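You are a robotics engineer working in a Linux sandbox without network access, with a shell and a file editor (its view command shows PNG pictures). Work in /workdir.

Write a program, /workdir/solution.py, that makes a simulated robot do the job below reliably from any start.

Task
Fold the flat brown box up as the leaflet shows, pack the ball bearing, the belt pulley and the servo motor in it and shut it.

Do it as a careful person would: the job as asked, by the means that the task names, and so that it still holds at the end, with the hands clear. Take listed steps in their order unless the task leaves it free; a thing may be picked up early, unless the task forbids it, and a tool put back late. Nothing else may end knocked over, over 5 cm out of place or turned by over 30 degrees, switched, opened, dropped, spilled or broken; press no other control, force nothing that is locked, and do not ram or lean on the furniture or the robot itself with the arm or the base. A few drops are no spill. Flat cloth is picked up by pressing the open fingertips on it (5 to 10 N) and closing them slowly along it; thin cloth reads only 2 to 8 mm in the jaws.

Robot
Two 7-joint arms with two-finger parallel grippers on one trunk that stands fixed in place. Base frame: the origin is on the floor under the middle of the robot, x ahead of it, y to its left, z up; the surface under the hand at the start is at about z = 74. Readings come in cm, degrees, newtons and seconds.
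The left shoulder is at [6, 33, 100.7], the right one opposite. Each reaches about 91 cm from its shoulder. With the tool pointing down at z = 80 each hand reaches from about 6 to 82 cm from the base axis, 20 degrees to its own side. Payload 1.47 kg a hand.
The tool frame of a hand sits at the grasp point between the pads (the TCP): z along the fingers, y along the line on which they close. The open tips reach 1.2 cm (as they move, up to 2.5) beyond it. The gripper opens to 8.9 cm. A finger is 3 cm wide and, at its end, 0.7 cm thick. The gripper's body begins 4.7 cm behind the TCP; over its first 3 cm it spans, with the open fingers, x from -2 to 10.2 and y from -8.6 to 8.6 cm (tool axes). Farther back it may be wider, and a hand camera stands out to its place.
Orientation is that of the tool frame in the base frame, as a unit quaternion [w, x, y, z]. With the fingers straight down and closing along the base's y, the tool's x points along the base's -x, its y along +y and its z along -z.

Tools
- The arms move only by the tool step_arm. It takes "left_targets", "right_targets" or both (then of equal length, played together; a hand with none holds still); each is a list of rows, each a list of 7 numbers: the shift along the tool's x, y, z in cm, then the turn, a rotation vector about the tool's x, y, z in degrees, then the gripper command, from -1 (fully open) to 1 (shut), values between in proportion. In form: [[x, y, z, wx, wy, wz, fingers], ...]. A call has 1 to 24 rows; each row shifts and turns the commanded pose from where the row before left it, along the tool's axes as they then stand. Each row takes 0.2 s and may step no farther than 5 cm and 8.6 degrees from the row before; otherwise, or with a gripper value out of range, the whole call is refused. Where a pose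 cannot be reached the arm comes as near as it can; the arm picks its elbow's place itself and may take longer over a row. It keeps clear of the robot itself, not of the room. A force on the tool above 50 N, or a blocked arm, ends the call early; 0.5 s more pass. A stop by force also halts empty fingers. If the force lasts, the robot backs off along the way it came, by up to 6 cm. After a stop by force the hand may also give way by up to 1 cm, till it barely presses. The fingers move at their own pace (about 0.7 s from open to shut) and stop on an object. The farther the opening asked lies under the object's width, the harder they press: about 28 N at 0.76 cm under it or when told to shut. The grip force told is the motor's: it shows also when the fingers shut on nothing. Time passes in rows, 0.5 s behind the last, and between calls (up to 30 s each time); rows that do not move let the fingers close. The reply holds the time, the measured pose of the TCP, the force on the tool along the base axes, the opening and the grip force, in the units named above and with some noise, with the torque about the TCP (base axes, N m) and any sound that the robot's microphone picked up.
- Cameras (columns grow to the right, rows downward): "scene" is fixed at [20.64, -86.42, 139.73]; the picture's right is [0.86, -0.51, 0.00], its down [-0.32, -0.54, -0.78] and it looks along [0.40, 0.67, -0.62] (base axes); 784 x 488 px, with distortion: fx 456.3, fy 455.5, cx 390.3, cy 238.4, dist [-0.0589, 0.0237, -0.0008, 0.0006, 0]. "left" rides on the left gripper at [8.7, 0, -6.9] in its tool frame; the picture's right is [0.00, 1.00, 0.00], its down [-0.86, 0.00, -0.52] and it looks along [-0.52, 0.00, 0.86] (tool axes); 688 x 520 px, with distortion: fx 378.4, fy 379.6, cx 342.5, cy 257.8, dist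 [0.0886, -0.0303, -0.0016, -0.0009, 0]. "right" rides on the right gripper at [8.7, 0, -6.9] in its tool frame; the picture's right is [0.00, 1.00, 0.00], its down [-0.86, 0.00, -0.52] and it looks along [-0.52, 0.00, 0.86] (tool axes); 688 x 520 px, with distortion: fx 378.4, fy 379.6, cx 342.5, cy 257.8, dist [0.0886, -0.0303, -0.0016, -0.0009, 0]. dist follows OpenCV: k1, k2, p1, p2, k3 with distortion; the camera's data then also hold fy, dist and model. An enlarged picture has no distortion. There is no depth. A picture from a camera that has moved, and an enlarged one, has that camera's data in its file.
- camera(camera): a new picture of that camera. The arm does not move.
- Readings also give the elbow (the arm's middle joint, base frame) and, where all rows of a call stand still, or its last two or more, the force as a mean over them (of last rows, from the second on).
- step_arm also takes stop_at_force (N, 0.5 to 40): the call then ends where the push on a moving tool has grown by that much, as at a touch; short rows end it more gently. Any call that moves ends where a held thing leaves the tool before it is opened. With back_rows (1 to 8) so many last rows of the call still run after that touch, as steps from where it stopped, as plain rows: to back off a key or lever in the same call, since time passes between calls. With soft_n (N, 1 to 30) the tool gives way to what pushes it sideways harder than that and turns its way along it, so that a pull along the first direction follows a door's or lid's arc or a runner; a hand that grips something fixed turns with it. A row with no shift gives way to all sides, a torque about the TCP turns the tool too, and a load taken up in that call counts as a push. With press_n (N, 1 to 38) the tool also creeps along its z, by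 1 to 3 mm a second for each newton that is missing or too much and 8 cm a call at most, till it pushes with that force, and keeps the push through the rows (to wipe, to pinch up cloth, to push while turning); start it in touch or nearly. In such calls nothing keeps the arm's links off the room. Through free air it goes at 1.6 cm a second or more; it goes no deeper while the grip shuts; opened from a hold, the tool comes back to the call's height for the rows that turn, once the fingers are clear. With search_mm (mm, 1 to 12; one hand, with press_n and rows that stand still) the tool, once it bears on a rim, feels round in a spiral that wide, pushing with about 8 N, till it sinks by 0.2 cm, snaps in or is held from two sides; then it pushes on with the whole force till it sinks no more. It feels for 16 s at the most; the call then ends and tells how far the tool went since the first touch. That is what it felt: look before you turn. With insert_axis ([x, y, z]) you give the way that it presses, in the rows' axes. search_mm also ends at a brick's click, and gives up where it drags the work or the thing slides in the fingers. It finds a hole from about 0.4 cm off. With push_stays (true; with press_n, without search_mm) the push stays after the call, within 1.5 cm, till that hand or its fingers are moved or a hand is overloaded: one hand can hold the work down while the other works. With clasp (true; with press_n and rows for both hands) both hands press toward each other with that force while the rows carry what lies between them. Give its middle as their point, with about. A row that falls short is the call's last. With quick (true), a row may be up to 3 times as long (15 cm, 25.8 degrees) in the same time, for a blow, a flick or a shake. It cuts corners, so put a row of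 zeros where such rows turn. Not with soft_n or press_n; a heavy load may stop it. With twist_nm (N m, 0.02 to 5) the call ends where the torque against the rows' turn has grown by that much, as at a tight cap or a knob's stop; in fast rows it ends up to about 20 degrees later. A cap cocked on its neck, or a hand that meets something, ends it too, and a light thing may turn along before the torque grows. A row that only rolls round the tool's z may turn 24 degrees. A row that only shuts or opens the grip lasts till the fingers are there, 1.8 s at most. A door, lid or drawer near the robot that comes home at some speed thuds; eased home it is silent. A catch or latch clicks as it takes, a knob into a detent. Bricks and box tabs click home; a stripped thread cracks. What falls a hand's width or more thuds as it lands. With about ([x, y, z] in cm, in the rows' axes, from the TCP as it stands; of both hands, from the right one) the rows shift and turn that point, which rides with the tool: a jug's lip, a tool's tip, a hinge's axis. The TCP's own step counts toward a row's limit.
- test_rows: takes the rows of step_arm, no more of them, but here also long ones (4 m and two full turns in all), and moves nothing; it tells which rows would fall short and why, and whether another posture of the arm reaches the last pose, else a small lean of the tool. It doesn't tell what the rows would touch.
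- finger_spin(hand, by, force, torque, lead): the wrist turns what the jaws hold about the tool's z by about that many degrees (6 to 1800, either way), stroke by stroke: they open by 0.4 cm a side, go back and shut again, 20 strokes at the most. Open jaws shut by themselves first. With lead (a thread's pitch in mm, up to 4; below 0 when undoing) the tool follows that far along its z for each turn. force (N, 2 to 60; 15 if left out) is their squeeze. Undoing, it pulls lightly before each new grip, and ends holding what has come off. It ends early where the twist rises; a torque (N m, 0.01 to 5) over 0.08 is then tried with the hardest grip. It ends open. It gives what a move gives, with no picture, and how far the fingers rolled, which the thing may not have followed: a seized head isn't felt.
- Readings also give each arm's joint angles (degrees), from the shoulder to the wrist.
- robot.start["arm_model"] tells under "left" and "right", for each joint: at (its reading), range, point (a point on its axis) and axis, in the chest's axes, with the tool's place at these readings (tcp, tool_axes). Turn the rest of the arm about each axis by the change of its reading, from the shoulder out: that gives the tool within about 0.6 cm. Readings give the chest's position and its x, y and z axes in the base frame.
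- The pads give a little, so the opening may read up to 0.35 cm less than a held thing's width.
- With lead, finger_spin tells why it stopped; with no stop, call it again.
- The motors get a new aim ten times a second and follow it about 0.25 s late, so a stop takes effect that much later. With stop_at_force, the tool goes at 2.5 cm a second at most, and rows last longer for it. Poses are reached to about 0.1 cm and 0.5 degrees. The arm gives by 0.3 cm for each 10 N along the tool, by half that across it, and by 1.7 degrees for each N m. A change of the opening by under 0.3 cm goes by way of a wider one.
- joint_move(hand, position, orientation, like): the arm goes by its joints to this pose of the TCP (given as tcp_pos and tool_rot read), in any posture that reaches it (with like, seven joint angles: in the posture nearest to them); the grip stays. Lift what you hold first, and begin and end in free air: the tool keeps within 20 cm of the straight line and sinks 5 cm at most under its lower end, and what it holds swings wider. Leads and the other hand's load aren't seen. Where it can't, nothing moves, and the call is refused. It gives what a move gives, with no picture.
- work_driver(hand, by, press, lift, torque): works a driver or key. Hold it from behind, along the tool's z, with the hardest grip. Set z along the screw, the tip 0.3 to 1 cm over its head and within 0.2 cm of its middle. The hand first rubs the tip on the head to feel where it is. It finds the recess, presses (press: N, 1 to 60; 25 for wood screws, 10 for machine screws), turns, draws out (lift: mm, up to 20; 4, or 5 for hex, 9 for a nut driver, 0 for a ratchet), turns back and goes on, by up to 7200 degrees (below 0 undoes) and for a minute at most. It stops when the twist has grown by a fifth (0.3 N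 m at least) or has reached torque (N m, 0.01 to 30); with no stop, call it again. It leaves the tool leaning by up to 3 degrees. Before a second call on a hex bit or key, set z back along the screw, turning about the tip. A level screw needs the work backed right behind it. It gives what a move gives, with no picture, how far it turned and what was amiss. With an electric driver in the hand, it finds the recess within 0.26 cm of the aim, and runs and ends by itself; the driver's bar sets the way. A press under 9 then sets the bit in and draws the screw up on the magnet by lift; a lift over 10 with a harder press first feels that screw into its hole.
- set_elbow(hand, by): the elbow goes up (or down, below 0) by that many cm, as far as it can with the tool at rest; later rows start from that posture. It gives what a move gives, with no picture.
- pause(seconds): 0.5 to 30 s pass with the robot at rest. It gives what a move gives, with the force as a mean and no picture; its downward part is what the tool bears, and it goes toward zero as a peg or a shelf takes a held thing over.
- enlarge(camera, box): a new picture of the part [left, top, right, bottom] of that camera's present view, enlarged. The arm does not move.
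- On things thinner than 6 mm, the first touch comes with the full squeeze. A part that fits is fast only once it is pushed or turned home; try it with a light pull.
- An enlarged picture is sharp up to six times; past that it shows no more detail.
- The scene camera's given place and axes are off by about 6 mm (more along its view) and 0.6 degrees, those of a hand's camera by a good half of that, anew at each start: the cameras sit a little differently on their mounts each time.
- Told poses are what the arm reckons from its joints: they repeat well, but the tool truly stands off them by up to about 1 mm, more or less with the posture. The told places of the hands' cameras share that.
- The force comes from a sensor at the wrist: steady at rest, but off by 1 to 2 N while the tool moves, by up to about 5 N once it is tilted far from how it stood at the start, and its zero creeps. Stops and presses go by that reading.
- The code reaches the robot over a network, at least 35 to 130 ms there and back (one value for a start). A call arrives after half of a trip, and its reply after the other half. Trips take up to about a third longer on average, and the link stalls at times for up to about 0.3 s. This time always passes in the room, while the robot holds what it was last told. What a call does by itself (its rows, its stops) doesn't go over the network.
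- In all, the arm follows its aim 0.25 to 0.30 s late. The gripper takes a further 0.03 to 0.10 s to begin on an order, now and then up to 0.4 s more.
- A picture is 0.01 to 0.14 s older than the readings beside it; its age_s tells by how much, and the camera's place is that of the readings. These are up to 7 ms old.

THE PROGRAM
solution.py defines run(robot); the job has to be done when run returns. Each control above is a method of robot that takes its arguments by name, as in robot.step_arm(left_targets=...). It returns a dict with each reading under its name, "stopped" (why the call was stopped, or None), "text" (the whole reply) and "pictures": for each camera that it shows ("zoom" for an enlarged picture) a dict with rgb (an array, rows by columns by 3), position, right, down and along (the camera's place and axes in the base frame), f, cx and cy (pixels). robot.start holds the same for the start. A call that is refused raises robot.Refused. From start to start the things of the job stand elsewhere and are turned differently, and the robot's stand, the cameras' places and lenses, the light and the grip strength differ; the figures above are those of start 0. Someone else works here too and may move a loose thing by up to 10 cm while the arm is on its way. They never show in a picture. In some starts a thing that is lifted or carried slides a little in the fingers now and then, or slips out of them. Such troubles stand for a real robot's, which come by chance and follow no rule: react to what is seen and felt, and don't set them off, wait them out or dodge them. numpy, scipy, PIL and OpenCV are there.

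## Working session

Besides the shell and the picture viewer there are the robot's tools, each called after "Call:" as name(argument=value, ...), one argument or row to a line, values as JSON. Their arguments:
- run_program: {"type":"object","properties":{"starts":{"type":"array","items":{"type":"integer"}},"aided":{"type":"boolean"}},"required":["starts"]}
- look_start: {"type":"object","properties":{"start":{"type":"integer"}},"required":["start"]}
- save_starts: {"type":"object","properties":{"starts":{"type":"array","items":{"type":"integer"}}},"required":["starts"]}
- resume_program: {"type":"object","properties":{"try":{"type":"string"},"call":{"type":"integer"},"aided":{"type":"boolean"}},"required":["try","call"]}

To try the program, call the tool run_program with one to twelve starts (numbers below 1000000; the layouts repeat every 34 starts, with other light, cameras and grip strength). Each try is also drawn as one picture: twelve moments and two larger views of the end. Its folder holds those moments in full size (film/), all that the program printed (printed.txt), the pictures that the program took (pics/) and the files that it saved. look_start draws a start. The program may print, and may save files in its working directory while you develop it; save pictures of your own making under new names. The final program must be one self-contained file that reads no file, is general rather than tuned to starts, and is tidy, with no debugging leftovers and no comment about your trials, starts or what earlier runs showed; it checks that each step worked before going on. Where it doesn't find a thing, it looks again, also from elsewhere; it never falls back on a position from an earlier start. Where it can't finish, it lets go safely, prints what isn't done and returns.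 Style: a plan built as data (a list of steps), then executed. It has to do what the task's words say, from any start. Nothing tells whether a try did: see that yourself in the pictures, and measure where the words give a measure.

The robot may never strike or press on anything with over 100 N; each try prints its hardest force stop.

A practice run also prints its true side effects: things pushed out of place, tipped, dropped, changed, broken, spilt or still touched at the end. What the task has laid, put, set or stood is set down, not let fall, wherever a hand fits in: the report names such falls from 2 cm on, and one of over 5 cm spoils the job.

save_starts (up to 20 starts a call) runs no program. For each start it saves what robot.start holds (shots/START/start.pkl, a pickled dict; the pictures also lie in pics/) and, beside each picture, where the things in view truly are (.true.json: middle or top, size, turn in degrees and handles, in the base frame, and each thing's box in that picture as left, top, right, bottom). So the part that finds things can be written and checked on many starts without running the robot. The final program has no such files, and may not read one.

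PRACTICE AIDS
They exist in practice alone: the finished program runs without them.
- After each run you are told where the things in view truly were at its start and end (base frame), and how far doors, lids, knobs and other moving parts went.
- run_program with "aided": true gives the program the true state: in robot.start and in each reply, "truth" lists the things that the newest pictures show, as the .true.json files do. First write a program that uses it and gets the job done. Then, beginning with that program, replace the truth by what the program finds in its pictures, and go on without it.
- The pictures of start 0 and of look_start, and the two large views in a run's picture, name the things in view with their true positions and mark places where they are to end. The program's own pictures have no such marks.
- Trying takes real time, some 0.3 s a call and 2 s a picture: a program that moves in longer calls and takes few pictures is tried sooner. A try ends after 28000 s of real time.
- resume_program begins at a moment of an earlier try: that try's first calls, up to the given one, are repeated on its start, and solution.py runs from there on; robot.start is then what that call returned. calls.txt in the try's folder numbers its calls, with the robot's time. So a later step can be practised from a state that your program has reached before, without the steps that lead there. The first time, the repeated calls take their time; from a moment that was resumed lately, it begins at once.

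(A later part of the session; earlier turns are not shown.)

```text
truly, at the start (base frame, cm): flat brown box middle [52.5, -12.2, 74.1], turned 175.0 degrees; ball bearing middle [53.0, 31.9, 74.9], turned 129.0 degrees; flat brown box inside top [52.5, -12.4, 74.3], turned 175.0 degrees; belt pulley middle [67.0, 19.0, 74.9], turned 168.0 degrees; servo motor middle [44.2, 19.6, 74.9], turned 142.0 degrees; flat brown box right side middle [39.8, -11.1, 74.1], turned to 0.0 degrees (shut 90.0, open 0.0); flat brown box right front ear middle [40.8, 0.1, 74.1], turned to -0.0 degrees (shut 90.0, open 0.0); flat brown box front wall middle [53.5, -1.0, 74.1], turned to -0.0 degrees (shut 90.0, open 0.0); flat brown box wall top middle [53.8, 2.0, 74.1], turned to -0.0 degrees (shut 90.0, open 0.0); flat brown box inner wall middle [54.1, 4.9, 74.1], turned to -0.0 degrees (shut 90.0, open 0.0); flat brown box right back ear middle [38.8, -22.3, 74.1], turned to 0.0 degrees (shut 90.0, open 0.0); flat brown box back wall middle [51.5, -23.5, 74.1], turned to -0.0 degrees (shut 90.0, open 0.0); flat brown box left side middle [65.3, -13.4, 74.1], turned to 0.0 degrees (shut 90.0, open 0.0); flat brown box left front ear middle [66.3, -2.2, 74.1], turned to -0.0 degrees (shut 90.0, open 0.0); flat brown box left back ear middle [64.2, -24.6, 74.1], turned to 0.0 degrees (shut 90.0, open 0.0); flat brown box right lid wing middle [38.8, -33.6, 74.1], turned to 0.0 degrees (shut 90.0, open 0.0)
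truly, at the end (base frame, cm): flat brown box middle [51.3, -6.0, 74.1], turned 179.0 degrees; servo motor middle [57.3, -4.7, 75.2], turned 179.0 degrees; flat brown box wall top middle [51.5, 2.3, 79.5], turned to 80.5 degrees (shut 90.0, open 0.0); flat brown box front wall middle [51.5, 2.7, 76.8], turned to 89.5 degrees (shut 90.0, open 0.0); flat brown box inner wall middle [51.5, 2.0, 77.0], turned to 98.7 degrees (shut 90.0, open 0.0); flat brown box lid flap middle [51.4, 1.6, 77.0], turned to 89.4 degrees (shut 90.0, open 0.0); flat brown box back wall middle [51.2, -14.7, 76.8], turned to 90.1 degrees (shut 90.0, open 0.0); flat brown box lid middle [51.3, -6.5, 79.3], turned to 90.8 degrees (shut 90.0, open 0.0); flat brown box right lid wing middle [41.7, -6.1, 77.2], turned to 90.2 degrees (shut 90.0, open 0.0); flat brown box right side middle [41.2, -5.9, 76.8], turned to 89.3 degrees (shut 90.0, open 0.0); flat brown box left lid wing middle [61.0, -6.3, 77.2], turned to 90.0 degrees (shut 90.0, open 0.0); flat brown box left side middle [61.5, -6.1, 76.8], turned to 89.3 degrees (shut 90.0, open 0.0); blue plug middle [57.5, 57.6, 74.7], turned -93.0 degrees
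truly, parts that move: flat brown box right side turns from 90 (shut) to 0 (open) degrees: 0 at the start, 0 to 145.4 on the way, 89.3 at the end; flat brown box right front ear turns from 90 (shut) to 0 (open) degrees: -0 at the start, -22.5 to 151.7 on the way, 89.6 at the end; flat brown box front wall turns from 90 (shut) to 0 (open) degrees: -0 at the start, -0 to 93.4 on the way, 89.5 at the end; flat brown box wall top turns from 90 (shut) to 0 (open) degrees: -0 at the start, -0 to 98.8 on the way, 80.5 at the end; flat brown box inner wall turns from 90 (shut) to 0 (open) degrees: -0 at the start, -0 to 109.3 on the way, 98.7 at the end; flat brown box right back ear turns from 90 (shut) to 0 (open) degrees: 0 at the start, -22.5 to 152 on the way, 89.7 at the end; flat brown box back wall turns from 90 (shut) to 0 (open) degrees: -0 at the start, -1.6 to 90.5 on the way, 90.1 at the end; flat brown box left side turns from 90 (shut) to 0 (open) degrees: 0 at the start, 0 to 139.4 on the way, 89.3 at the end

start 121: the program ran to its end; ended at 886 s after 410 calls; force stops 0; side effects: none; picture: runs/080_start121/film.png
truly, at the start (base frame, cm): flat brown box middle [55.6, -11.2, 74.1], turned 170.0 degrees; ball bearing middle [45.3, 16.9, 74.9], turned 165.0 degrees; flat brown box inside top [55.6, -11.4, 74.3], turned 170.0 degrees; belt pulley middle [69.3, 19.2, 74.9], turned 72.0 degrees; servo motor middle [38.4, 2.7, 74.9], turned 171.0 degrees; flat brown box right back ear middle [41.1, -20.1, 74.1], turned to 0.0 degrees (shut 90.0, open 0.0); flat brown box right side middle [43.0, -9.0, 74.1], turned to 0.0 degrees (shut 90.0, open 0.0); flat brown box right front ear middle [44.9, 2.1, 74.1], turned to -0.0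 degrees (shut 90.0, open 0.0); flat brown box back wall middle [53.7, -22.4, 74.1], turned to -0.0 degrees (shut 90.0, open 0.0); flat brown box inner wall middle [58.5, 5.8, 74.1], turned to -0.0 degrees (shut 90.0, open 0.0); flat brown box right lid wing middle [40.3, -31.4, 74.1], turned to 0.0 degrees (shut 90.0, open 0.0); flat brown box wall top middle [58.0, 2.9, 74.1], turned to -0.0 degrees (shut 90.0, open 0.0); flat brown box front wall middle [57.5, 0.0, 74.1], turned to -0.0 degrees (shut 90.0, open 0.0); flat brown box lid middle [51.9, -33.0, 74.1], turned to 0.0 degrees (shut 90.0, open 0.0); flat brown box left back ear middle [66.4, -24.4, 74.1], turned to 0.0 degrees (shut 90.0, open 0.0); flat brown box left side middle [68.3, -13.3, 74.1], turned to 0.0 degrees (shut 90.0, open 0.0)
truly, at the end (base frame, cm): flat brown box middle [51.2, -6.1, 74.1], turned 179.0 degrees; ball bearing middle [45.9, -4.8, 75.2], turned -165.0 degrees; servo motor middle [57.2, -4.6, 75.2], turned 180.0 degrees; flat brown box wall top middle [51.4, 2.3, 79.5], turned to 80.5 degrees (shut 90.0, open 0.0); flat brown box front wall middle [51.4, 2.6, 76.8], turned to 89.5 degrees (shut 90.0, open 0.0); flat brown box inner wall middle [51.4, 1.9, 77.0], turned to 98.7 degrees (shut 90.0, open 0.0); flat brown box lid flap middle [51.3, 1.6, 76.9], turned to 89.0 degrees (shut 90.0, open 0.0); flat brown box left front ear middle [58.6, 2.2, 76.8], turned to 89.6 degrees (shut 90.0, open 0.0); flat brown box back wall middle [51.1, -14.7, 76.8], turned to 90.1 degrees (shut 90.0, open 0.0); flat brown box lid middle [51.2, -6.5, 79.3], turned to 91.2 degrees (shut 90.0, open 0.0); blue plug middle [57.6, 52.6, 74.7], turned -93.0 degrees; flat brown box right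 lid wing middle [41.6, -6.1, 77.2], turned to 90.5 degrees (shut 90.0, open 0.0); flat brown box right side middle [41.1, -5.9, 76.8], turned to 89.3 degrees (shut 90.0, open 0.0); flat brown box left lid wing middle [60.9, -6.4, 77.2], turned to 90.4 degrees (shut 90.0, open 0.0); flat brown box left side middle [61.4, -6.2, 76.8], turned to 89.3 degrees (shut 90.0, open 0.0)
truly, parts that move: flat brown box right back ear turns from 90 (shut) to 0 (open) degrees: 0 at the start, -23.8 to 152.5 on the way, 89.7 at the end; flat brown box right side turns from 90 (shut) to 0 (open) degrees: 0 at the start, 0 to 146 on the way, 89.3 at the end; flat brown box right front ear turns from 90 (shut) to 0 (open) degrees: -0 at the start, -23.9 to 150.9 on the way, 89.6 at the end; flat brown box back wall turns from 90 (shut) to 0 (open) degrees: -0 at the start, -1.7 to 90.5 on the way, 90.1 at the end; flat brown box inner wall turns from 90 (shut) to 0 (open) degrees: -0 at the start, -0 to 108.8 on the way, 98.7 at the end; flat brown box right lid wing turns from 90 (shut) to 0 (open) degrees: 0 at the start, 0 to 172 on the way, 90.5 at the end; flat brown box wall top turns from 90 (shut) to 0 (open) degrees: -0 at the start, -0 to 98.2 on the way, 80.5 at the end; flat brown box front wall turns from 90 (shut) to 0 (open) degrees: -0 at the start, -0 to 93.3 on the way, 89.5 at the end

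start 122: the program ran to its end; ended at 852 s after 370 calls; force stops 0; side effects: none; picture: runs/080_start122/film.png
truly, at the start (base frame, cm): flat brown box middle [52.1, -4.8, 74.1], turned -169.0 degrees; ball bearing middle [45.6, 31.4, 74.9], turned -138.0 degrees; flat brown box inside top [52.1, -5.0, 74.3], turned -169.0 degrees; belt pulley middle [61.4, 25.9, 74.9], turned -3.0 degrees; servo motor middle [42.8, 21.8, 74.9], turned -125.0 degrees; flat brown box back wall middle [54.2, -16.0, 74.1], turned to -0.0 degrees (shut 90.0, open 0.0); flat brown box right side middle [39.5, -7.3, 74.1], turned to 0.0 degrees (shut 90.0, open 0.0); flat brown box right back ear middle [41.7, -18.3, 74.1], turned to 0.0 degrees (shut 90.0, open 0.0); flat brown box lid middle [56.3, -26.6, 74.1], turned to 0.0 degrees (shut 90.0, open 0.0); flat brown box front wall middle [49.9, 6.3, 74.1], turned to -0.0 degrees (shut 90.0, open 0.0); flat brown box right lid wing middle [44.8, -29.1, 74.1], turned to 0.0 degrees (shut 90.0, open 0.0); flat brown box right front ear middle [37.4, 3.8, 74.1], turned to -0.0 degrees (shut 90.0, open 0.0); flat brown box left side middle [64.7, -2.4, 74.1], turned to 0.0 degrees (shut 90.0, open 0.0); flat brown box left back ear middle [66.8, -13.4, 74.1], turned to 0.0 degrees (shut 90.0, open 0.0); blue plug middle [57.5, 57.6, 74.7], turned -93.0 degrees; flat brown box wall top middle [49.3, 9.2, 74.1], turned to -0.0 degrees (shut 90.0, open 0.0)
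truly, at the end (base frame, cm): flat brown box middle [51.3, -6.2, 74.1], turned 179.0 degrees; servo motor middle [56.8, -5.1, 75.2], turned -90.0 degrees; flat brown box wall top middle [51.4, 2.2, 79.5], turned to 81.3 degrees (shut 90.0, open 0.0); flat brown box front wall middle [51.4, 2.5, 76.8], turned to 89.5 degrees (shut 90.0, open 0.0); flat brown box inner wall middle [51.4, 1.8, 76.9], turned to 97.8 degrees (shut 90.0, open 0.0); flat brown box lid flap middle [51.4, 1.5, 76.9], turned to 89.0 degrees (shut 90.0, open 0.0); flat brown box back wall middle [51.2, -14.8, 76.8], turned to 90.1 degrees (shut 90.0, open 0.0); flat brown box lid middle [51.3, -6.7, 79.3], turned to 91.2 degrees (shut 90.0, open 0.0); flat brown box right lid wing middle [41.7, -6.2, 77.2], turned to 90.6 degrees (shut 90.0, open 0.0); flat brown box right side middle [41.2, -6.1, 76.8], turned to 89.3 degrees (shut 90.0, open 0.0); flat brown box left lid wing middle [61.0, -6.5, 77.2], turned to 90.6 degrees (shut 90.0, open 0.0); flat brown box left side middle [61.5, -6.3, 76.8], turned to 89.3 degrees (shut 90.0, open 0.0)
truly, parts that move: flat brown box back wall turns from 90 (shut) to 0 (open) degrees: -0 at the start, -1.7 to 90.5 on the way, 90.1 at the end; flat brown box right side turns from 90 (shut) to 0 (open) degrees: 0 at the start, 0 to 145.4 on the way, 89.3 at the end; flat brown box right back ear turns from 90 (shut) to 0 (open) degrees: 0 at the start, -22.3 to 151.9 on the way, 89.7 at the end; flat brown box lid turns from 90 (shut) to 0 (open) degrees: 0 at the start, -0.5 to 91.2 on the way, 91.2 at the end; flat brown box front wall turns from 90 (shut) to 0 (open) degrees: -0 at the start, -0.1 to 94.7 on the way, 89.5 at the end; flat brown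 box right lid wing turns from 90 (shut) to 0 (open) degrees: 0 at the start, 0 to 172 on the way, 90.6 at the end; flat brown box right front ear turns from 90 (shut) to 0 (open) degrees: -0 at the start, -22.4 to 152.1 on the way, 89.6 at the end; flat brown box left side turns from 90 (shut) to 0 (open) degrees: 0 at the start, 0 to 139.2 on the way, 89.3 at the end

start 123: the program ran to its end; ended at 880 s after 401 calls; force stops 1, the hardest at 50 N; side effects: none; picture: runs/080_start123/film.png
truly, at the start (base frame, cm): flat brown box middle [65.5, -15.4, 74.1], turned 162.0 degrees; ball bearing middle [62.2, 8.6, 74.9], turned 17.0 degrees; flat brown box inside top [65.5, -15.5, 74.3], turned 162.0 degrees; belt pulley middle [69.8, 11.7, 74.9], turned 42.0 degrees; servo motor middle [53.3, 11.2, 74.9], turned 61.0 degrees; flat brown box right back ear middle [49.9, -22.2, 74.1], turned to 0.0 degrees (shut 90.0, open 0.0); flat brown box back wall middle [62.1, -26.2, 74.1], turned to -0.0 degrees (shut 90.0, open 0.0); flat brown box right lid wing middle [47.5, -33.2, 74.1], turned to 0.0 degrees (shut 90.0, open 0.0); flat brown box lid middle [58.8, -36.5, 74.1], turned to 0.0 degrees (shut 90.0, open 0.0); flat brown box right side middle [53.3, -11.5, 74.1], turned to 0.0 degrees (shut 90.0, open 0.0); flat brown box left back ear middle [74.3, -30.0, 74.1], turned to 0.0 degrees (shut 90.0, open 0.0); flat brown box lid flap middle [55.6, -46.3, 74.1], turned to 0.0 degrees (shut 90.0, open 0.0); flat brown box left lid wing middle [69.9, -40.4, 74.1], turned to 0.0 degrees (shut 90.0, open 0.0); flat brown box right front ear middle [56.7, -0.8, 74.1], turned to -0.0 degrees (shut 90.0, open 0.0); flat brown box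 left side middle [77.7, -19.3, 74.1], turned to 0.0 degrees (shut 90.0, open 0.0); flat brown box front wall middle [69.0, -4.6, 74.1], turned to -0.0 degrees (shut 90.0, open 0.0)
truly, at the end (base frame, cm): flat brown box middle [54.9, -5.9, 74.1], turned 180.0 degrees; servo motor middle [60.2, -4.8, 75.2], turned 90.0 degrees; flat brown box wall top middle [54.9, 2.4, 79.5], turned to 80.7 degrees (shut 90.0, open 0.0); flat brown box front wall middle [54.9, 2.7, 76.8], turned to 89.5 degrees (shut 90.0, open 0.0); flat brown box inner wall middle [54.9, 2.0, 77.0], turned to 98.4 degrees (shut 90.0, open 0.0); flat brown box lid flap middle [54.9, 1.7, 77.0], turned to 89.7 degrees (shut 90.0, open 0.0); flat brown box back wall middle [54.8, -14.6, 76.8], turned to 90.2 degrees (shut 90.0, open 0.0); flat brown box lid middle [54.9, -6.4, 79.3], turned to 90.5 degrees (shut 90.0, open 0.0); flat brown box right lid wing middle [45.2, -6.0, 77.3], turned to 90.3 degrees (shut 90.0, open 0.0); flat brown box right side middle [44.7, -5.9, 76.8], turned to 89.3 degrees (shut 90.0, open 0.0); flat brown box left lid wing middle [64.6, -6.2, 77.3], turned to 90.1 degrees (shut 90.0, open 0.0); flat brown box left side middle [65.1, -6.0, 76.8], turned to 89.3 degrees (shut 90.0, open 0.0)
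truly, parts that move: flat brown box right back ear turns from 90 (shut) to 0 (open) degrees: 0 at the start, -17.8 to 151.9 on the way, 89.8 at the end; flat brown box back wall turns from 90 (shut) to 0 (open) degrees: -0 at the start, -1.7 to 90.5 on the way, 90.2 at the end; flat brown box right lid wing turns from 90 (shut) to 0 (open) degrees: 0 at the start, -1.1 to 172 on the way, 90.3 at the end; flat brown box lid turns from 90 (shut) to 0 (open) degrees: 0 at the start, -0.5 to 90.5 on the way, 90.5 at the end; flat brown box right side turns from 90 (shut) to 0 (open) degrees: 0 at the start, 0 to 143.6 on the way, 89.3 at the end; flat brown box left back ear turns from 90 (shut) to 0 (open) degrees: 0 at the start, -7.2 to 151.5 on the way, 89.8 at the end; flat brown box lid flap turns from 90 (shut) to 0 (open) degrees: 0 at the start, 0 to 110.2 on the way, 89.7 at the end; flat brown box left lid wing turns from 90 (shut) to 0 (open) degrees: 0 at the start, 0 to 172 on the way, 90.1 at the end

start 124: the program ran to its end; ended at 860 s after 387 calls; force stops 1, the hardest at 50 N; side effects: none; picture: runs/080_start124/film.png
truly, at the start (base frame, cm): flat brown box middle [48.6, -11.9, 74.1], turned 159.0 degrees; ball bearing middle [46.5, 25.1, 74.9], turned -44.0 degrees; flat brown box inside top [48.5, -12.1, 74.3], turned 159.0 degrees; belt pulley middle [39.7, 16.9, 74.9], turned -12.0 degrees; servo motor middle [53.6, 14.0, 74.9], turned 106.0 degrees; flat brown box back wall middle [44.4, -22.5, 74.1], turned to -0.0 degrees (shut 90.0, open 0.0); blue plug middle [57.6, 52.6, 74.7], turned -93.0 degrees; flat brown box right side middle [36.6, -7.2, 74.1], turned to 0.0 degrees (shut 90.0, open 0.0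); flat brown box right back ear middle [32.5, -17.7, 74.1], turned to 0.0 degrees (shut 90.0, open 0.0); flat brown box front wall middle [52.7, -1.4, 74.1], turned to -0.0 degrees (shut 90.0, open 0.0); flat brown box left side middle [60.5, -16.6, 74.1], turned to 0.0 degrees (shut 90.0, open 0.0); flat brown box right front ear middle [40.7, 3.2, 74.1], turned to -0.0 degrees (shut 90.0, open 0.0); flat brown box left back ear middle [56.4, -27.1, 74.1], turned to 0.0 degrees (shut 90.0, open 0.0); flat brown box wall top middle [53.8, 1.4, 74.1], turned to -0.0 degrees (shut 90.0, open 0.0); flat brown box lid middle [40.5, -32.5, 74.1], turned to -0.0 degrees (shut 90.0, open 0.0); flat brown box right lid wing middle [29.4, -28.6, 74.1], turned to 0.0 degrees (shut 90.0, open 0.0)
truly, at the end (base frame, cm): flat brown box middle [51.2, -6.2, 74.1], turned 180.0 degrees; ball bearing middle [45.7, -5.1, 75.2], turned -30.0 degrees; belt pulley middle [51.2, -7.5, 75.2], turned 17.0 degrees; servo motor middle [56.8, -5.1, 75.2], turned 90.0 degrees; flat brown box wall top middle [51.3, 2.1, 79.5], turned to 81.6 degrees (shut 90.0, open 0.0); flat brown box front wall middle [51.3, 2.5, 76.8], turned to 89.5 degrees (shut 90.0, open 0.0); flat brown box inner wall middle [51.3, 1.8, 76.9], turned to 97.5 degrees (shut 90.0, open 0.0); flat brown box lid flap middle [51.3, 1.4, 77.0], turned to 89.4 degrees (shut 90.0, open 0.0); flat brown box back wall middle [51.2, -14.9, 76.8], turned to 90.0 degrees (shut 90.0, open 0.0); flat brown box lid middle [51.2, -6.7, 79.3], turned to 90.8 degrees (shut 90.0, open 0.0); flat brown box right lid wing middle [41.5, -6.4, 77.3], turned to 90.5 degrees (shut 90.0, open 0.0); flat brown box right side middle [41.0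, -6.2, 76.8], turned to 89.3 degrees (shut 90.0, open 0.0); flat brown box left lid wing middle [60.9, -6.4, 77.3], turned to 90.2 degrees (shut 90.0, open 0.0); flat brown box left side middle [61.4, -6.2, 76.8], turned to 89.3 degrees (shut 90.0, open 0.0)
truly, parts that move: flat brown box back wall turns from 90 (shut) to 0 (open) degrees: -0 at the start, -1.8 to 90.5 on the way, 90 at the end; flat brown box right side turns from 90 (shut) to 0 (open) degrees: 0 at the start, 0 to 144.6 on the way, 89.3 at the end; flat brown box right back ear turns from 90 (shut) to 0 (open) degrees: 0 at the start, -20.2 to 151.4 on the way, 89.6 at the end; flat brown box front wall turns from 90 (shut) to 0 (open) degrees: -0 at the start, -0 to 93.2 on the way, 89.5 at the end; flat brown box left side turns from 90 (shut) to 0 (open) degrees: 0 at the start, 0 to 139.2 on the way, 89.3 at the end; flat brown box right front ear turns from 90 (shut) to 0 (open) degrees: -0 at the start, -20.2 to 151.9 on the way, 89.6 at the end; flat brown box left back ear turns from 90 (shut) to 0 (open) degrees: 0 at the start, -8.2 to 152.4 on the way, 89.6 at the end; flat brown box wall top turns from 90 (shut) to 0 (open) degrees: -0 at the start, -0 to 98.2 on the way, 81.6 at the end

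start 125: the program ran to its end; ended at 851 s after 387 calls; force stops 0; side effects: none; picture: runs/080_start125/film.png
truly, at the start (base frame, cm): flat brown box middle [57.1, -11.9, 74.1], turned 159.0 degrees; ball bearing middle [77.7, 15.3, 74.9], turned 129.0 degrees; flat brown box inside top [57.0, -12.0, 74.3], turned 159.0 degrees; belt pulley middle [56.7, 20.3, 74.9], turned 63.0 degrees; servo motor middle [44.6, 14.4, 74.9], turned -46.0 degrees; flat brown box back wall middle [53.0, -22.5, 74.1], turned to -0.0 degrees (shut 90.0, open 0.0); flat brown box left back ear middle [65.0, -26.9, 74.1], turned to 0.0 degrees (shut 90.0, open 0.0); flat brown box lid middle [49.2, -32.6, 74.1], turned to 0.0 degrees (shut 90.0, open 0.0); flat brown box left side middle [69.0, -16.4, 74.1], turned to 0.0 degrees (shut 90.0, open 0.0); flat brown box left lid wing middle [60.1, -37.1, 74.1], turned to 0.0 degrees (shut 90.0, open 0.0); flat brown box right side middle [45.1, -7.3, 74.1], turned to 0.0 degrees (shut 90.0, open 0.0); flat brown box front wall middle [61.1, -1.3, 74.1], turned to -0.0 degrees (shut 90.0, open 0.0); flat brown box right front ear middle [49.1, 3.2, 74.1], turned to -0.0 degrees (shut 90.0, open 0.0); flat brown box left front ear middle [73.0, -5.9, 74.1], turned to -0.0 degrees (shut 90.0, open 0.0); flat brown box wall top middle [62.1, 1.5, 74.1], turned to -0.0 degrees (shut 90.0, open 0.0); flat brown box lid flap middle [45.5, -42.2, 74.1], turned to 0.0 degrees (shut 90.0, open 0.0)
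truly, at the end (base frame, cm): flat brown box middle [51.3, -5.9, 74.1], turned 180.0 degrees; ball bearing middle [45.6, -4.7, 75.2], turned 143.0 degrees; belt pulley middle [51.1, -7.1, 75.2], turned 76.0 degrees; servo motor middle [56.5, -5.1, 75.2], turned -2.0 degrees; flat brown box wall top middle [51.3, 2.4, 79.5], turned to 80.8 degrees (shut 90.0, open 0.0); flat brown box front wall middle [51.3, 2.8, 76.8], turned to 89.5 degrees (shut 90.0, open 0.0); flat brown box inner wall middle [51.3, 2.0, 77.0], turned to 98.3 degrees (shut 90.0, open 0.0); flat brown box lid flap middle [51.3, 1.7, 77.1], turned to 89.9 degrees (shut 90.0, open 0.0); flat brown box back wall middle [51.2, -14.6, 76.8], turned to 90.1 degrees (shut 90.0, open 0.0); flat brown box lid middle [51.3, -6.4, 79.4], turned to 90.3 degrees (shut 90.0, open 0.0); flat brown box right lid wing middle [41.6, -6.0, 77.3], turned to 90.5 degrees (shut 90.0, open 0.0); flat brown box right side middle [41.1, -5.8, 76.8], turned to 89.3 degrees (shut 90.0, open 0.0); flat brown box left lid wing middle [61.0, -6.2, 77.3], turned to 90.2 degrees (shut 90.0, open 0.0); flat brown box left side middle [61.4, -6.0, 76.8], turned to 89.3 degrees (shut 90.0, open 0.0)
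truly, parts that move: flat brown box back wall turns from 90 (shut) to 0 (open) degrees: -0 at the start, -1.6 to 90.5 on the way, 90.1 at the end; flat brown box left back ear turns from 90 (shut) to 0 (open) degrees: 0 at the start, -8 to 152.7 on the way, 89.7 at the end; flat brown box lid turns from 90 (shut) to 0 (open) degrees: 0 at the start, -0.5 to 90.3 on the way, 90.3 at the end; flat brown box left side turns from 90 (shut) to 0 (open) degrees: 0 at the start, 0 to 139.1 on the way, 89.3 at the end; flat brown box left lid wing turns from 90 (shut) to 0 (open) degrees: 0 at the start, 0 to 172 on the way, 90.2 at the end; flat brown box right side turns from 90 (shut) to 0 (open) degrees: 0 at the start, 0 to 144.6 on the way, 89.3 at the end; flat brown box front wall turns from 90 (shut) to 0 (open) degrees: -0 at the start, -0 to 93.6 on the way, 89.5 at the end; flat brown box right front ear turns from 90 (shut) to 0 (open) degrees: -0 at the start, -20.2 to 151.5 on the way, 89.6 at the end

start 126: the program ran to its end; ended at 909 s after 416 calls; force stops 0; side effects: none; picture: runs/080_start126/film.png
truly, at the start (base frame, cm): flat brown box middle [59.2, -23.4, 74.1], turned 172.0 degrees; ball bearing middle [51.7, 17.1, 74.9], turned -154.0 degrees; flat brown box inside top [59.1, -23.6, 74.3], turned 172.0 degrees; belt pulley middle [44.7, 7.1, 74.9], turned 70.0 degrees; servo motor middle [59.7, 10.6, 74.9], turned 72.0 degrees; flat brown box right side middle [46.5, -21.8, 74.1], turned to 0.0 degrees (shut 90.0, open 0.0); flat brown box right front ear middle [47.9, -10.6, 74.1], turned to -0.0 degrees (shut 90.0, open 0.0); flat brown box right back ear middle [45.0, -32.9, 74.1], turned to 0.0 degrees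 (shut 90.0, open 0.0); flat brown box front wall middle [60.6, -12.2, 74.1], turned to -0.0 degrees (shut 90.0, open 0.0); flat brown box wall top middle [61.0, -9.3, 74.1], turned to -0.0 degrees (shut 90.0, open 0.0); flat brown box inner wall middle [61.4, -6.3, 74.1], turned to -0.0 degrees (shut 90.0, open 0.0); flat brown box back wall middle [57.7, -34.7, 74.1], turned to -0.0 degrees (shut 90.0, open 0.0); flat brown box right lid wing middle [44.6, -44.2, 74.1], turned to 0.0 degrees (shut 90.0, open 0.0); flat brown box left side middle [71.9, -25.1, 74.1], turned to 0.0 degrees (shut 90.0, open 0.0); blue plug middle [62.6, 42.6, 74.7], turned -93.0 degrees; flat brown box left front ear middle [73.3, -14.0, 74.1], turned to -0.0 degrees (shut 90.0, open 0.0)
truly, at the end (base frame, cm): flat brown box middle [51.5, -5.9, 74.1], turned 179.0 degrees; servo motor middle [57.3, -4.9, 75.2], turned 90.0 degrees; flat brown box wall top middle [51.6, 2.4, 79.5], turned to 81.1 degrees (shut 90.0, open 0.0); flat brown box front wall middle [51.6, 2.7, 76.8], turned to 89.5 degrees (shut 90.0, open 0.0); flat brown box inner wall middle [51.6, 2.0, 76.9], turned to 98.0 degrees (shut 90.0, open 0.0); flat brown box lid flap middle [51.6, 1.7, 76.9], turned to 89.3 degrees (shut 90.0, open 0.0); flat brown box left front ear middle [58.8, 2.3, 76.8], turned to 89.6 degrees (shut 90.0, open 0.0); flat brown box back wall middle [51.4, -14.6, 76.8], turned to 90.1 degrees (shut 90.0, open 0.0); flat brown box lid middle [51.5, -6.4, 79.3], turned to 90.9 degrees (shut 90.0, open 0.0); flat brown box right lid wing middle [41.8, -6.0, 77.2], turned to 90.0 degrees (shut 90.0, open 0.0); flat brown box right side middle [41.3, -5.8, 76.8], turned to 89.3 degrees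 (shut 90.0, open 0.0); flat brown box left lid wing middle [61.2, -6.2, 77.2], turned to 90.1 degrees (shut 90.0, open 0.0); flat brown box left side middle [61.7, -6.1, 76.8], turned to 89.3 degrees (shut 90.0, open 0.0)
truly, parts that move: flat brown box right side turns from 90 (shut) to 0 (open) degrees: 0 at the start, 0 to 145.1 on the way, 89.3 at the end; flat brown box right front ear turns from 90 (shut) to 0 (open) degrees: -0 at the start, -21.5 to 151.6 on the way, 89.6 at the end; flat brown box right back ear turns from 90 (shut) to 0 (open) degrees: 0 at the start, -21.4 to 151.9 on the way, 89.7 at the end; flat brown box front wall turns from 90 (shut) to 0 (open) degrees: -0 at the start, -0.1 to 92.3 on the way, 89.5 at the end; flat brown box wall top turns from 90 (shut) to 0 (open) degrees: -0 at the start, -0 to 98.1 on the way, 81.1 at the end; flat brown box inner wall turns from 90 (shut) to 0 (open) degrees: -0 at the start, -0 to 109 on the way, 98 at the end; flat brown box back wall turns from 90 (shut) to 0 (open) degrees: -0 at the start, -1.7 to 90.5 on the way, 90.1 at the end; flat brown box right lid wing turns from 90 (shut) to 0 (open) degrees: 0 at the start, 0 to 172 on the way, 90 at the end

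start 127: the program ran to its end; ended at 844 s after 374 calls; force stops 0; side effects: none; picture: runs/080_start127/film.png
truly, at the start (base frame, cm): flat brown box middle [60.9, 4.2, 74.2], turned 144.0 degrees; ball bearing middle [45.0, 24.0, 74.9], turned 125.0 degrees; flat brown box inside top [60.8, 4.1, 74.3], turned 144.0 degrees; belt pulley middle [74.0, 32.3, 74.9], turned 33.0 degrees; servo motor middle [58.0, 33.3, 74.9], turned 171.0 degrees; flat brown box right lid wing middle [38.2, -7.0, 74.1], turned to 0.0 degrees (shut 90.0, open 0.0); flat brown box lid middle [47.9, -13.7, 74.1], turned to 0.0 degrees (shut 90.0, open 0.0); flat brown box back wall middle [54.3, -5.0, 74.1], turned to 0.0 degrees (shut 90.0, open 0.0); flat brown box right back ear middle [44.0, 2.6, 74.2], turned to 0.0 degrees (shut 90.0, open 0.0); flat brown box lid flap middle [41.8, -22.1, 74.1], turned to -0.0 degrees (shut 90.0, open 0.0); flat brown box right front ear middle [57.2, 20.8, 74.2], turned to -0.0 degrees (shut 90.0, open 0.0); flat brown box right side middle [50.6, 11.7, 74.2], turned to -0.0 degrees (shut 90.0, open 0.0); flat brown box left lid wing middle [57.2, -20.9, 74.1], turned to 0.0 degrees (shut 90.0, open 0.0); flat brown box left back ear middle [64.7, -12.4, 74.1], turned to 0.0 degrees (shut 90.0, open 0.0); flat brown box left side middle [71.3, -3.4, 74.2], turned to 0.0 degrees (shut 90.0, open 0.0); flat brown box front wall middle [67.6, 13.3, 74.2], turned to -0.1 degrees (shut 90.0, open 0.0)
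truly, at the end (base frame, cm): servo motor middle [56.8, -4.9, 75.2], turned 180.0 degrees; flat brown box wall top middle [51.4, 2.3, 79.5], turned to 79.7 degrees (shut 90.0, open 0.0); flat brown box front wall middle [51.4, 2.6, 76.8], turned to 89.6 degrees (shut 90.0, open 0.0); flat brown box inner wall middle [51.4, 1.9, 77.0], turned to 99.4 degrees (shut 90.0, open 0.0); flat brown box lid flap middle [51.4, 1.6, 76.9], turned to 89.2 degrees (shut 90.0, open 0.0); flat brown box back wall middle [51.2, -14.7, 76.8], turned to 90.1 degrees (shut 90.0, open 0.0); flat brown box lid middle [51.3, -6.5, 79.3], turned to 91.1 degrees (shut 90.0, open 0.0); flat brown box right lid wing middle [41.6, -6.1, 77.2], turned to 90.4 degrees (shut 90.0, open 0.0); flat brown box right side middle [41.1, -5.9, 76.8], turned to 89.3 degrees (shut 90.0, open 0.0); flat brown box left lid wing middle [61.0, -6.3, 77.2], turned to 90.2 degrees (shut 90.0, open 0.0); flat brown box left side middle [61.5, -6.2, 76.8], turned to 89.3 degrees (shut 90.0, open 0.0)
truly, parts that move: flat brown box right lid wing turns from 90 (shut) to 0 (open) degrees: 0 at the start, 0 to 172 on the way, 90.4 at the end; flat brown box lid turns from 90 (shut) to 0 (open) degrees: 0 at the start, -0.5 to 91.1 on the way, 91.1 at the end; flat brown box back wall turns from 90 (shut) to 0 (open) degrees: 0 at the start, -1.7 to 90.5 on the way, 90.1 at the end; flat brown box right back ear turns from 90 (shut) to 0 (open) degrees: 0 at the start, -21.3 to 152.3 on the way, 89.7 at the end; flat brown box lid flap turns from 90 (shut) to 0 (open) degrees: -0 at the start, -0 to 111.9 on the way, 89.2 at the end; flat brown box right front ear turns from 90 (shut) to 0 (open) degrees: -0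 at the start, -21.4 to 151.7 on the way, 89.6 at the end; flat brown box right side turns from 90 (shut) to 0 (open) degrees: -0 at the start, -0 to 145 on the way, 89.3 at the end; flat brown box left lid wing turns from 90 (shut) to 0 (open) degrees: 0 at the start, 0 to 172 on the way, 90.2 at the end

start 128: the program ran to its end; ended at 918 s after 421 calls; force stops 0; side effects: none; picture: runs/080_start128/film.png
truly, at the start (base frame, cm): flat brown box middle [63.7, -32.7, 74.1], turned 155.0 degrees; ball bearing middle [50.5, 3.6, 74.9], turned -140.0 degrees; flat brown box inside top [63.7, -32.9, 74.3], turned 155.0 degrees; belt pulley middle [61.3, 9.5, 74.9], turned -146.0 degrees; servo motor middle [73.6, -0.1, 74.9], turned 69.0 degrees; flat brown box right side middle [52.1, -27.3, 74.1], turned to 0.0 degrees (shut 90.0, open 0.0); flat brown box right back ear middle [47.4, -37.5, 74.1], turned to 0.0 degrees (shut 90.0, open 0.0); flat brown box right front ear middle [56.9, -17.1, 74.1], turned to -0.0 degrees (shut 90.0, open 0.0); flat brown box back wall middle [59.0, -43.0, 74.1], turned to -0.0 degrees (shut 90.0, open 0.0); flat brown box right lid wing middle [43.6, -48.1, 74.1], turned to 0.0 degrees (shut 90.0, open 0.0); flat brown box front wall middle [68.5, -22.5, 74.1], turned to -0.0 degrees (shut 90.0, open 0.0); flat brown box lid middle [54.4, -52.8, 74.1], turned to 0.0 degrees (shut 90.0, open 0.0); flat brown box wall top middle [69.8, -19.8, 74.1], turned to -0.0 degrees (shut 90.0, open 0.0); blue plug middle [67.6, 37.6, 74.7], turned -93.0 degrees; flat brown box inner wall middle [71.1, -17.1, 74.1], turned to -0.0 degrees (shut 90.0, open 0.0); flat brown box left side middle [75.4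, -38.2, 74.1], turned to 0.0 degrees (shut 90.0, open 0.0)
truly, at the end (base frame, cm): flat brown box middle [51.3, -6.0, 74.1], turned 180.0 degrees; ball bearing middle [45.8, -4.8, 75.2], turned -110.0 degrees; servo motor middle [56.8, -5.0, 75.2], turned 90.0 degrees; flat brown box wall top middle [51.4, 2.3, 79.5], turned to 79.9 degrees (shut 90.0, open 0.0); flat brown box front wall middle [51.4, 2.6, 76.8], turned to 89.6 degrees (shut 90.0, open 0.0); flat brown box inner wall middle [51.4, 1.9, 77.0], turned to 99.3 degrees (shut 90.0, open 0.0); flat brown box lid flap middle [51.4, 1.6, 77.0], turned to 89.7 degrees (shut 90.0, open 0.0); flat brown box left front ear middle [58.6, 2.2, 76.8], turned to 89.6 degrees (shut 90.0, open 0.0); blue plug middle [67.6, 37.6, 74.7], turned -93.0 degrees; flat brown box back wall middle [51.2, -14.7, 76.8], turned to 90.3 degrees (shut 90.0, open 0.0); flat brown box lid middle [51.3, -6.5, 79.3], turned to 90.6 degrees (shut 90.0, open 0.0); flat brown box right lid wing middle [41.6, -6.1, 77.3], turned to 90.5 degrees (shut 90.0, open 0.0); flat brown box right side middle [41.1, -6.0, 76.8], turned to 89.3 degrees (shut 90.0, open 0.0); flat brown box left lid wing middle [61.0, -6.3, 77.3], turned to 90.1 degrees (shut 90.0, open 0.0); flat brown box left side middle [61.5, -6.1, 76.8], turned to 89.3 degrees (shut 90.0, open 0.0)
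truly, parts that move: flat brown box right side turns from 90 (shut) to 0 (open) degrees: 0 at the start, 0 to 144.3 on the way, 89.3 at the end; flat brown box right back ear turns from 90 (shut) to 0 (open) degrees: 0 at the start, -19.6 to 152 on the way, 89.8 at the end; flat brown box right front ear turns from 90 (shut) to 0 (open) degrees: -0 at the start, -19.6 to 152.4 on the way, 89.6 at the end; flat brown box back wall turns from 90 (shut) to 0 (open) degrees: -0 at the start, -1.8 to 90.5 on the way, 90.3 at the end; flat brown box right lid wing turns from 90 (shut) to 0 (open) degrees: 0 at the start, -1.4 to 172 on the way, 90.5 at the end; flat brown box front wall turns from 90 (shut) to 0 (open) degrees: -0 at the start, -0 to 94.1 on the way, 89.6 at the end; flat brown box lid turns from 90 (shut) to 0 (open) degrees: 0 at the start, -0.5 to 90.6 on the way, 90.6 at the end; flat brown box wall top turns from 90 (shut) to 0 (open) degrees: -0 at the start, -0 to 98.2 on the way, 79.9 at the end
```

```bash
cd /workdir && ./sm 080 | sed "s/'//g; s/ball bearing/bb/; s/belt pulley/bp/; s/servo motor/sv/" | grep -v "folded, packed" | cut -c1-220
```

```text
--- 080_start116
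[0] place [54.5 -17.0 74.0] box [61.4 -18.0 74.0] -3
[1] see 3 0.99 d[ 0.05 -0.01] 0.24 LID=2/0 [-0.10 0.28 -0.04 -0.00 0.06 0.03]
[2] Trouble in move the parts out of the way: the sv isnt between the jaws
[2] see 2 0.99 d[ 0.03 -0.02] 0.28
[4]   54 press L[0.90 2.55 0.47]F[6.4 -3.0 28.9] STOP stopped in row 10 (left hand): the arm was blocked (hand on something outside)
[9] see 2 1.00 d[-0.00 -0.04] -0.35 WT=28/80
[10] see 2 1.00 d[-0.02 -0.03] -0.29 WT=27/80
[11] see 2 1.00 d[ 0.01 -0.08] 0.05 WT=26/80
[12] see 2 1.00 d[ 0.00 -0.08] 0.06 WT=23/80
[13] see 2 1.00 d[ 0.02 -0.07] 0.07 WT=23/80
[14] see 2 0.99 d[ 0.01 -0.09] 0.07 WT=24/80
[15] see 3 1.00 d[ 0.20 -0.09] -0.13 WT=22/80 LID=88/92
[15] END Sf=89 Sn=89 Eff=90 Efn=90 Ebf=90 Ebn=90 FW=90 WT=80 IW=99 BW=90 LID=92 Wf=90 Wn=91 FL=89 {bb: [-5.2 0.9 1.2], bp: [0.4 -1.4 1.2], sv: [6.0 1.2 1.2]}
worst pose error 0.2
--- 080_start118
[0] place [51.0 -17.0 74.0] box [56.6 -25.3 74.0] 10
[1] see 3 0.99 d[ 0.10 -0.13] -0.16 [-0.03 0.04 -0.26 0.07 0.22 0.05]
[2]   29 mv L[21.46 17.68 0.84] w4.00/28N motor[74.5 -5.2 75.0]/0 STOP stopped in row 4 (left hand): the held thing left the tool
[4]   46 press L[0.99 2.52 0.47]F[4.6 0.1 29.4] STOP stopped in row 10 (left hand): the arm was blocked (hand on something outside)
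[15] see 3 1.00 d[-0.02 -0.33] -0.09 LID=87/92
[15] END Sf=89 Sn=89 Eff=90 Efn=90 Ebf=90 Ebn=90 FW=90 WT=80 IW=99 BW=90 LID=92 Wf=90 Wn=91 FL=88 {bb: [-5.8 1.0 1.2], bp: [-0.2 -1.5 1.2], sv: [5.4 0.9 1.2]}
worst pose error 0.33
--- 080_start119
[0] place [51.0 -17.0 74.0] box [56.1 -11.5 74.0] 6
[1] see 3 1.00 d[ 0.03 0.04] 0.17 LID=2/0 [0.11 0.00 0.17 0.29 0.20 0.02]
[9] see 2 0.99 d[-0.00 0.00] 0.76 WT=18/80
[10] see 2 1.00 d[-0.09 0.02] 0.65 WT=18/80
[11] see 2 1.00 d[ 0.02 -0.04] 0.93 WT=15/80
[12] Trouble in pack the bb: the ball bearing isnt between the jaws
[12] see 2 0.99 d[-0.04 -0.02] 1.08 WT=30/80
[12] see 2 1.00 d[-0.02 -0.05] 0.96 WT=30/80
[13] see 2 0.99 d[-0.03 -0.07] 1.00 WT=28/80
[14] see 2 0.99 d[ 0.06 -0.07] 1.11 WT=26/80
[15] see 3 0.99 d[ 0.22 -0.13] 0.77 WT=27/80
[15] END Sf=89 Sn=89 Eff=90 Efn=90 Ebf=90 Ebn=90 FW=90 WT=80 IW=99 BW=90 LID=90 Wf=90 Wn=90 FL=90 {bb: [-5.7 1.1 1.2], bp: [0.1 -1.2 1.2], sv: [5.7 1.2 1.2]}
worst pose error 0.22
--- 080_start120
[0] place [51.0 -17.0 74.0] box [52.5 -12.3 74.0] -5
[1] see 3 0.99 d[-0.01 0.01] -0.17 [-0.17 0.09 0.19 0.15 0.09 0.04]
[15] see 3 0.94 d[-0.02 -0.34] 0.08 WT=107/80
[15] END Sf=89 Sn=89 Eff=90 Efn=90 Ebf=90 Ebn=90 FW=90 WT=80 IW=99 BW=90 LID=91 Wf=90 Wn=90 FL=89 {bb: [-5.5 1.1 1.2], bp: [0.3 -1.2 1.2], sv: [6.0 1.4 1.2]}
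worst pose error 0.34
--- 080_start121
[0] see 3 0.83 d[ 0.04 -0.09] 2.41
[0] place [51.0 -17.0 74.0] box [55.6 -11.3 74.0] -8
[1] see 3 1.00 d[ 0.09 0.04] 0.62 [0.11 0.46 -0.00 -0.45 -0.07 -0.03]
[2]   22 touch L[-4.82 26.23 2.41] motor[54.7 15.5 74.9]/0 STOP stopped in row 1 (left hand): the held thing left the tool
[2] Trouble in move the parts out of the way: stopped in row 1 (left hand): the held thing left the tool; the commanded pose is now the measured one
[2] see 2 1.00 d[ 0.07 0.03] 0.60
[15] see 3 0.96 d[ 0.08 -0.28] 0.28 WT=14/80
[15] END Sf=89 Sn=89 Eff=90 Efn=90 Ebf=90 Ebn=90 FW=90 WT=80 IW=99 BW=90 LID=91 Wf=90 Wn=90 FL=89 {bb: [-5.3 1.2 1.2], bp: [0.3 -1.3 1.2], sv: [6.0 1.6 1.2]}
worst pose error 0.28
--- 080_start122
[0] place [51.0 -17.0 74.0] box [52.2 -4.8 74.0] 11
[1] see 3 0.99 d[-0.09 0.03] 0.40 BW=6/-0 LID=-7/0 [-0.04 0.14 0.33 0.23 0.01 0.02]
[8] see 2 1.00 d[-0.16 0.04] 0.24 WT=11/17
[15] see 3 0.99 d[-0.01 -0.12] 0.43 WT=27/81 LID=87/91
[15] END Sf=89 Sn=89 Eff=90 Efn=90 Ebf=90 Ebn=90 FW=90 WT=81 IW=98 BW=90 LID=91 Wf=91 Wn=91 FL=89 {bb: [-5.7 1.1 1.2], bp: [-0.1 -1.2 1.2], sv: [5.5 1.2 1.2]}
worst pose error 0.16
--- 080_start123
[0] place [54.5 -17.0 74.0] box [65.7 -15.3 74.0] -18
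[1] see 3 1.00 d[-0.03 0.01] 0.39 [0.07 0.17 0.18 0.00 0.00 -0.01]
[4]   62 press R[0.96 -2.42 0.52]F[-0.6 0.2 3.3] w1.39 box[-0.1 -0.2 0.1]0/0 STOP stopped in row 2 (right hand): the force on the tool passed its limit at 50 N (the readings are from after the
[4] stops so far: 1, the hardest at 50 N
[4] Trouble in fold up the near side: stopped in row 2 (right hand): the force on the tool passed its limit at 50 N (the readings are from after the stop); the commanded pose is now the measured one
[8] see 2 1.00 d[-0.02 -0.05] 0.18 WT=12/19
[15] see 3 1.00 d[-0.00 -0.19] -0.48 WT=70/81
[15] END Sf=89 Sn=89 Eff=90 Efn=90 Ebf=90 Ebn=90 FW=90 WT=81 IW=98 BW=90 LID=90 Wf=90 Wn=90 FL=90 {bb: [-5.7 1.2 1.2], bp: [-0.4 -1.3 1.2], sv: [5.3 1.1 1.2]}
worst pose error 0.19
--- 080_start124
[0] place [51.0 -17.0 74.0] box [48.6 -11.8 74.0] -21
[1] see 3 0.99 d[ 0.03 0.01] -0.38 LID=-2/-0 [0.19 0.12 0.19 0.09 -0.03 -0.05]
[4]   33 mv R[-16.68 -0.01 0.24] box[0.1 -0.1 0.1]0/0 Sn=17 STOP stopped in row 3 (left hand): the force on the tool passed its limit at 50 N (the readings are from after the
[4] stops so far: 1, the hardest at 50 N
[4] Trouble in fold up the near side: stopped in row 3 (left hand): the force on the tool passed its limit at 50 N (the readings are from after the stop); the commanded pose is now the measured one
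[4] see 2 0.99 d[ 0.07 0.03] -0.20
[15] see 3 0.91 d[ 0.05 -0.37] -0.44 WT=107/82 IW=104/98
[15] END Sf=89 Sn=89 Eff=90 Efn=90 Ebf=90 Ebn=90 FW=90 WT=82 IW=98 BW=90 LID=91 Wf=90 Wn=90 FL=89 {bb: [-5.5 1.1 1.2], bp: [0.0 -1.3 1.2], sv: [5.6 1.1 1.2]}
worst pose error 0.37
--- 080_start125
[0] place [51.0 -17.0 74.0] box [57.3 -11.9 74.0] -22
[1] see 3 0.99 d[ 0.05 0.07] 0.15 [-0.09 -0.05 -0.47 0.46 0.20 0.06]
[9] see 2 1.00 d[ 0.09 0.02] -0.53 WT=102/81
[10] see 2 1.00 d[ 0.04 -0.09] -0.18 WT=102/81
[11] see 2 0.98 d[ 0.10 0.00] 0.32 WT=96/81
[12] see 2 0.99 d[ 0.11 0.01] 0.32 WT=95/81
[13] see 2 0.99 d[ 0.08 -0.02] 0.32 WT=95/81
[14] see 2 0.99 d[ 0.09 -0.00] 0.32 WT=95/81
[15] see 3 0.96 d[-0.11 -0.44] -0.87 WT=92/81 LID=87/90 Wn=69/90
[15] END Sf=89 Sn=89 Eff=90 Efn=90 Ebf=90 Ebn=90 FW=90 WT=81 IW=98 BW=90 LID=90 Wf=90 Wn=90 FL=90 {bb: [-5.7 1.2 1.2], bp: [-0.2 -1.2 1.2], sv: [5.2 0.8 1.2]}
worst pose error 0.44
--- 080_start126
[0] place [51.0 -17.0 74.0] box [59.0 -23.7 74.0] -8
[1] see 3 1.00 d[-0.16 -0.04] 0.30 [-0.19 0.14 -0.02 0.12 -0.12 -0.00]
[2] Trouble in move the parts out of the way: the bp isnt between the jaws
[2] see 2 1.00 d[-0.17 -0.04] 0.34
[4]   63 press L[0.99 2.51 0.45]F[7.5 -2.8 29.6] box[0.1 0.0 0.2]-0/0 STOP stopped in row 10 (left hand): the arm was blocked (hand on something outside)
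[15] see 3 0.98 d[-0.09 -0.19] 0.38 WT=74/81 LID=88/91
[15] END Sf=89 Sn=89 Eff=90 Efn=90 Ebf=90 Ebn=90 FW=90 WT=81 IW=98 BW=90 LID=91 Wf=90 Wn=90 FL=89 {bb: [-5.3 1.1 1.2], bp: [0.3 -1.3 1.2], sv: [5.8 1.1 1.2]}
worst pose error 0.22
--- 080_start127
[0] place [51.0 -17.0 74.0] box [61.1 4.6 74.0] -36
[1] see 3 1.00 d[ 0.06 -0.08] -0.13 [-0.04 0.29 0.48 -0.08 0.09 0.03]
[15] see 3 0.96 d[-0.01 -0.36] 0.50 WT=13/80
[15] END Sf=89 Sn=89 Eff=90 Efn=90 Ebf=90 Ebn=90 FW=90 WT=80 IW=99 BW=90 LID=91 Wf=90 Wn=90 FL=89 {bb: [-5.4 1.2 1.2], bp: [0.1 -1.1 1.2], sv: [5.5 1.3 1.2]}
worst pose error 0.36
--- 080_start128
[0] place [51.0 -17.0 74.0] box [63.7 -32.6 74.0] -25
[1] see 3 1.00 d[ 0.05 -0.03] -0.42 [0.09 0.17 0.27 0.25 -0.10 -0.03]
[15] see 3 0.99 d[ 0.06 -0.24] -0.98 LID=86/91
[15] END Sf=89 Sn=89 Eff=90 Efn=90 Ebf=90 Ebn=90 FW=90 WT=80 IW=99 BW=90 LID=91 Wf=90 Wn=90 FL=90 {bb: [-5.5 1.2 1.2], bp: [0.1 -1.3 1.2], sv: [5.5 1.0 1.2]}
worst pose error 0.24
```

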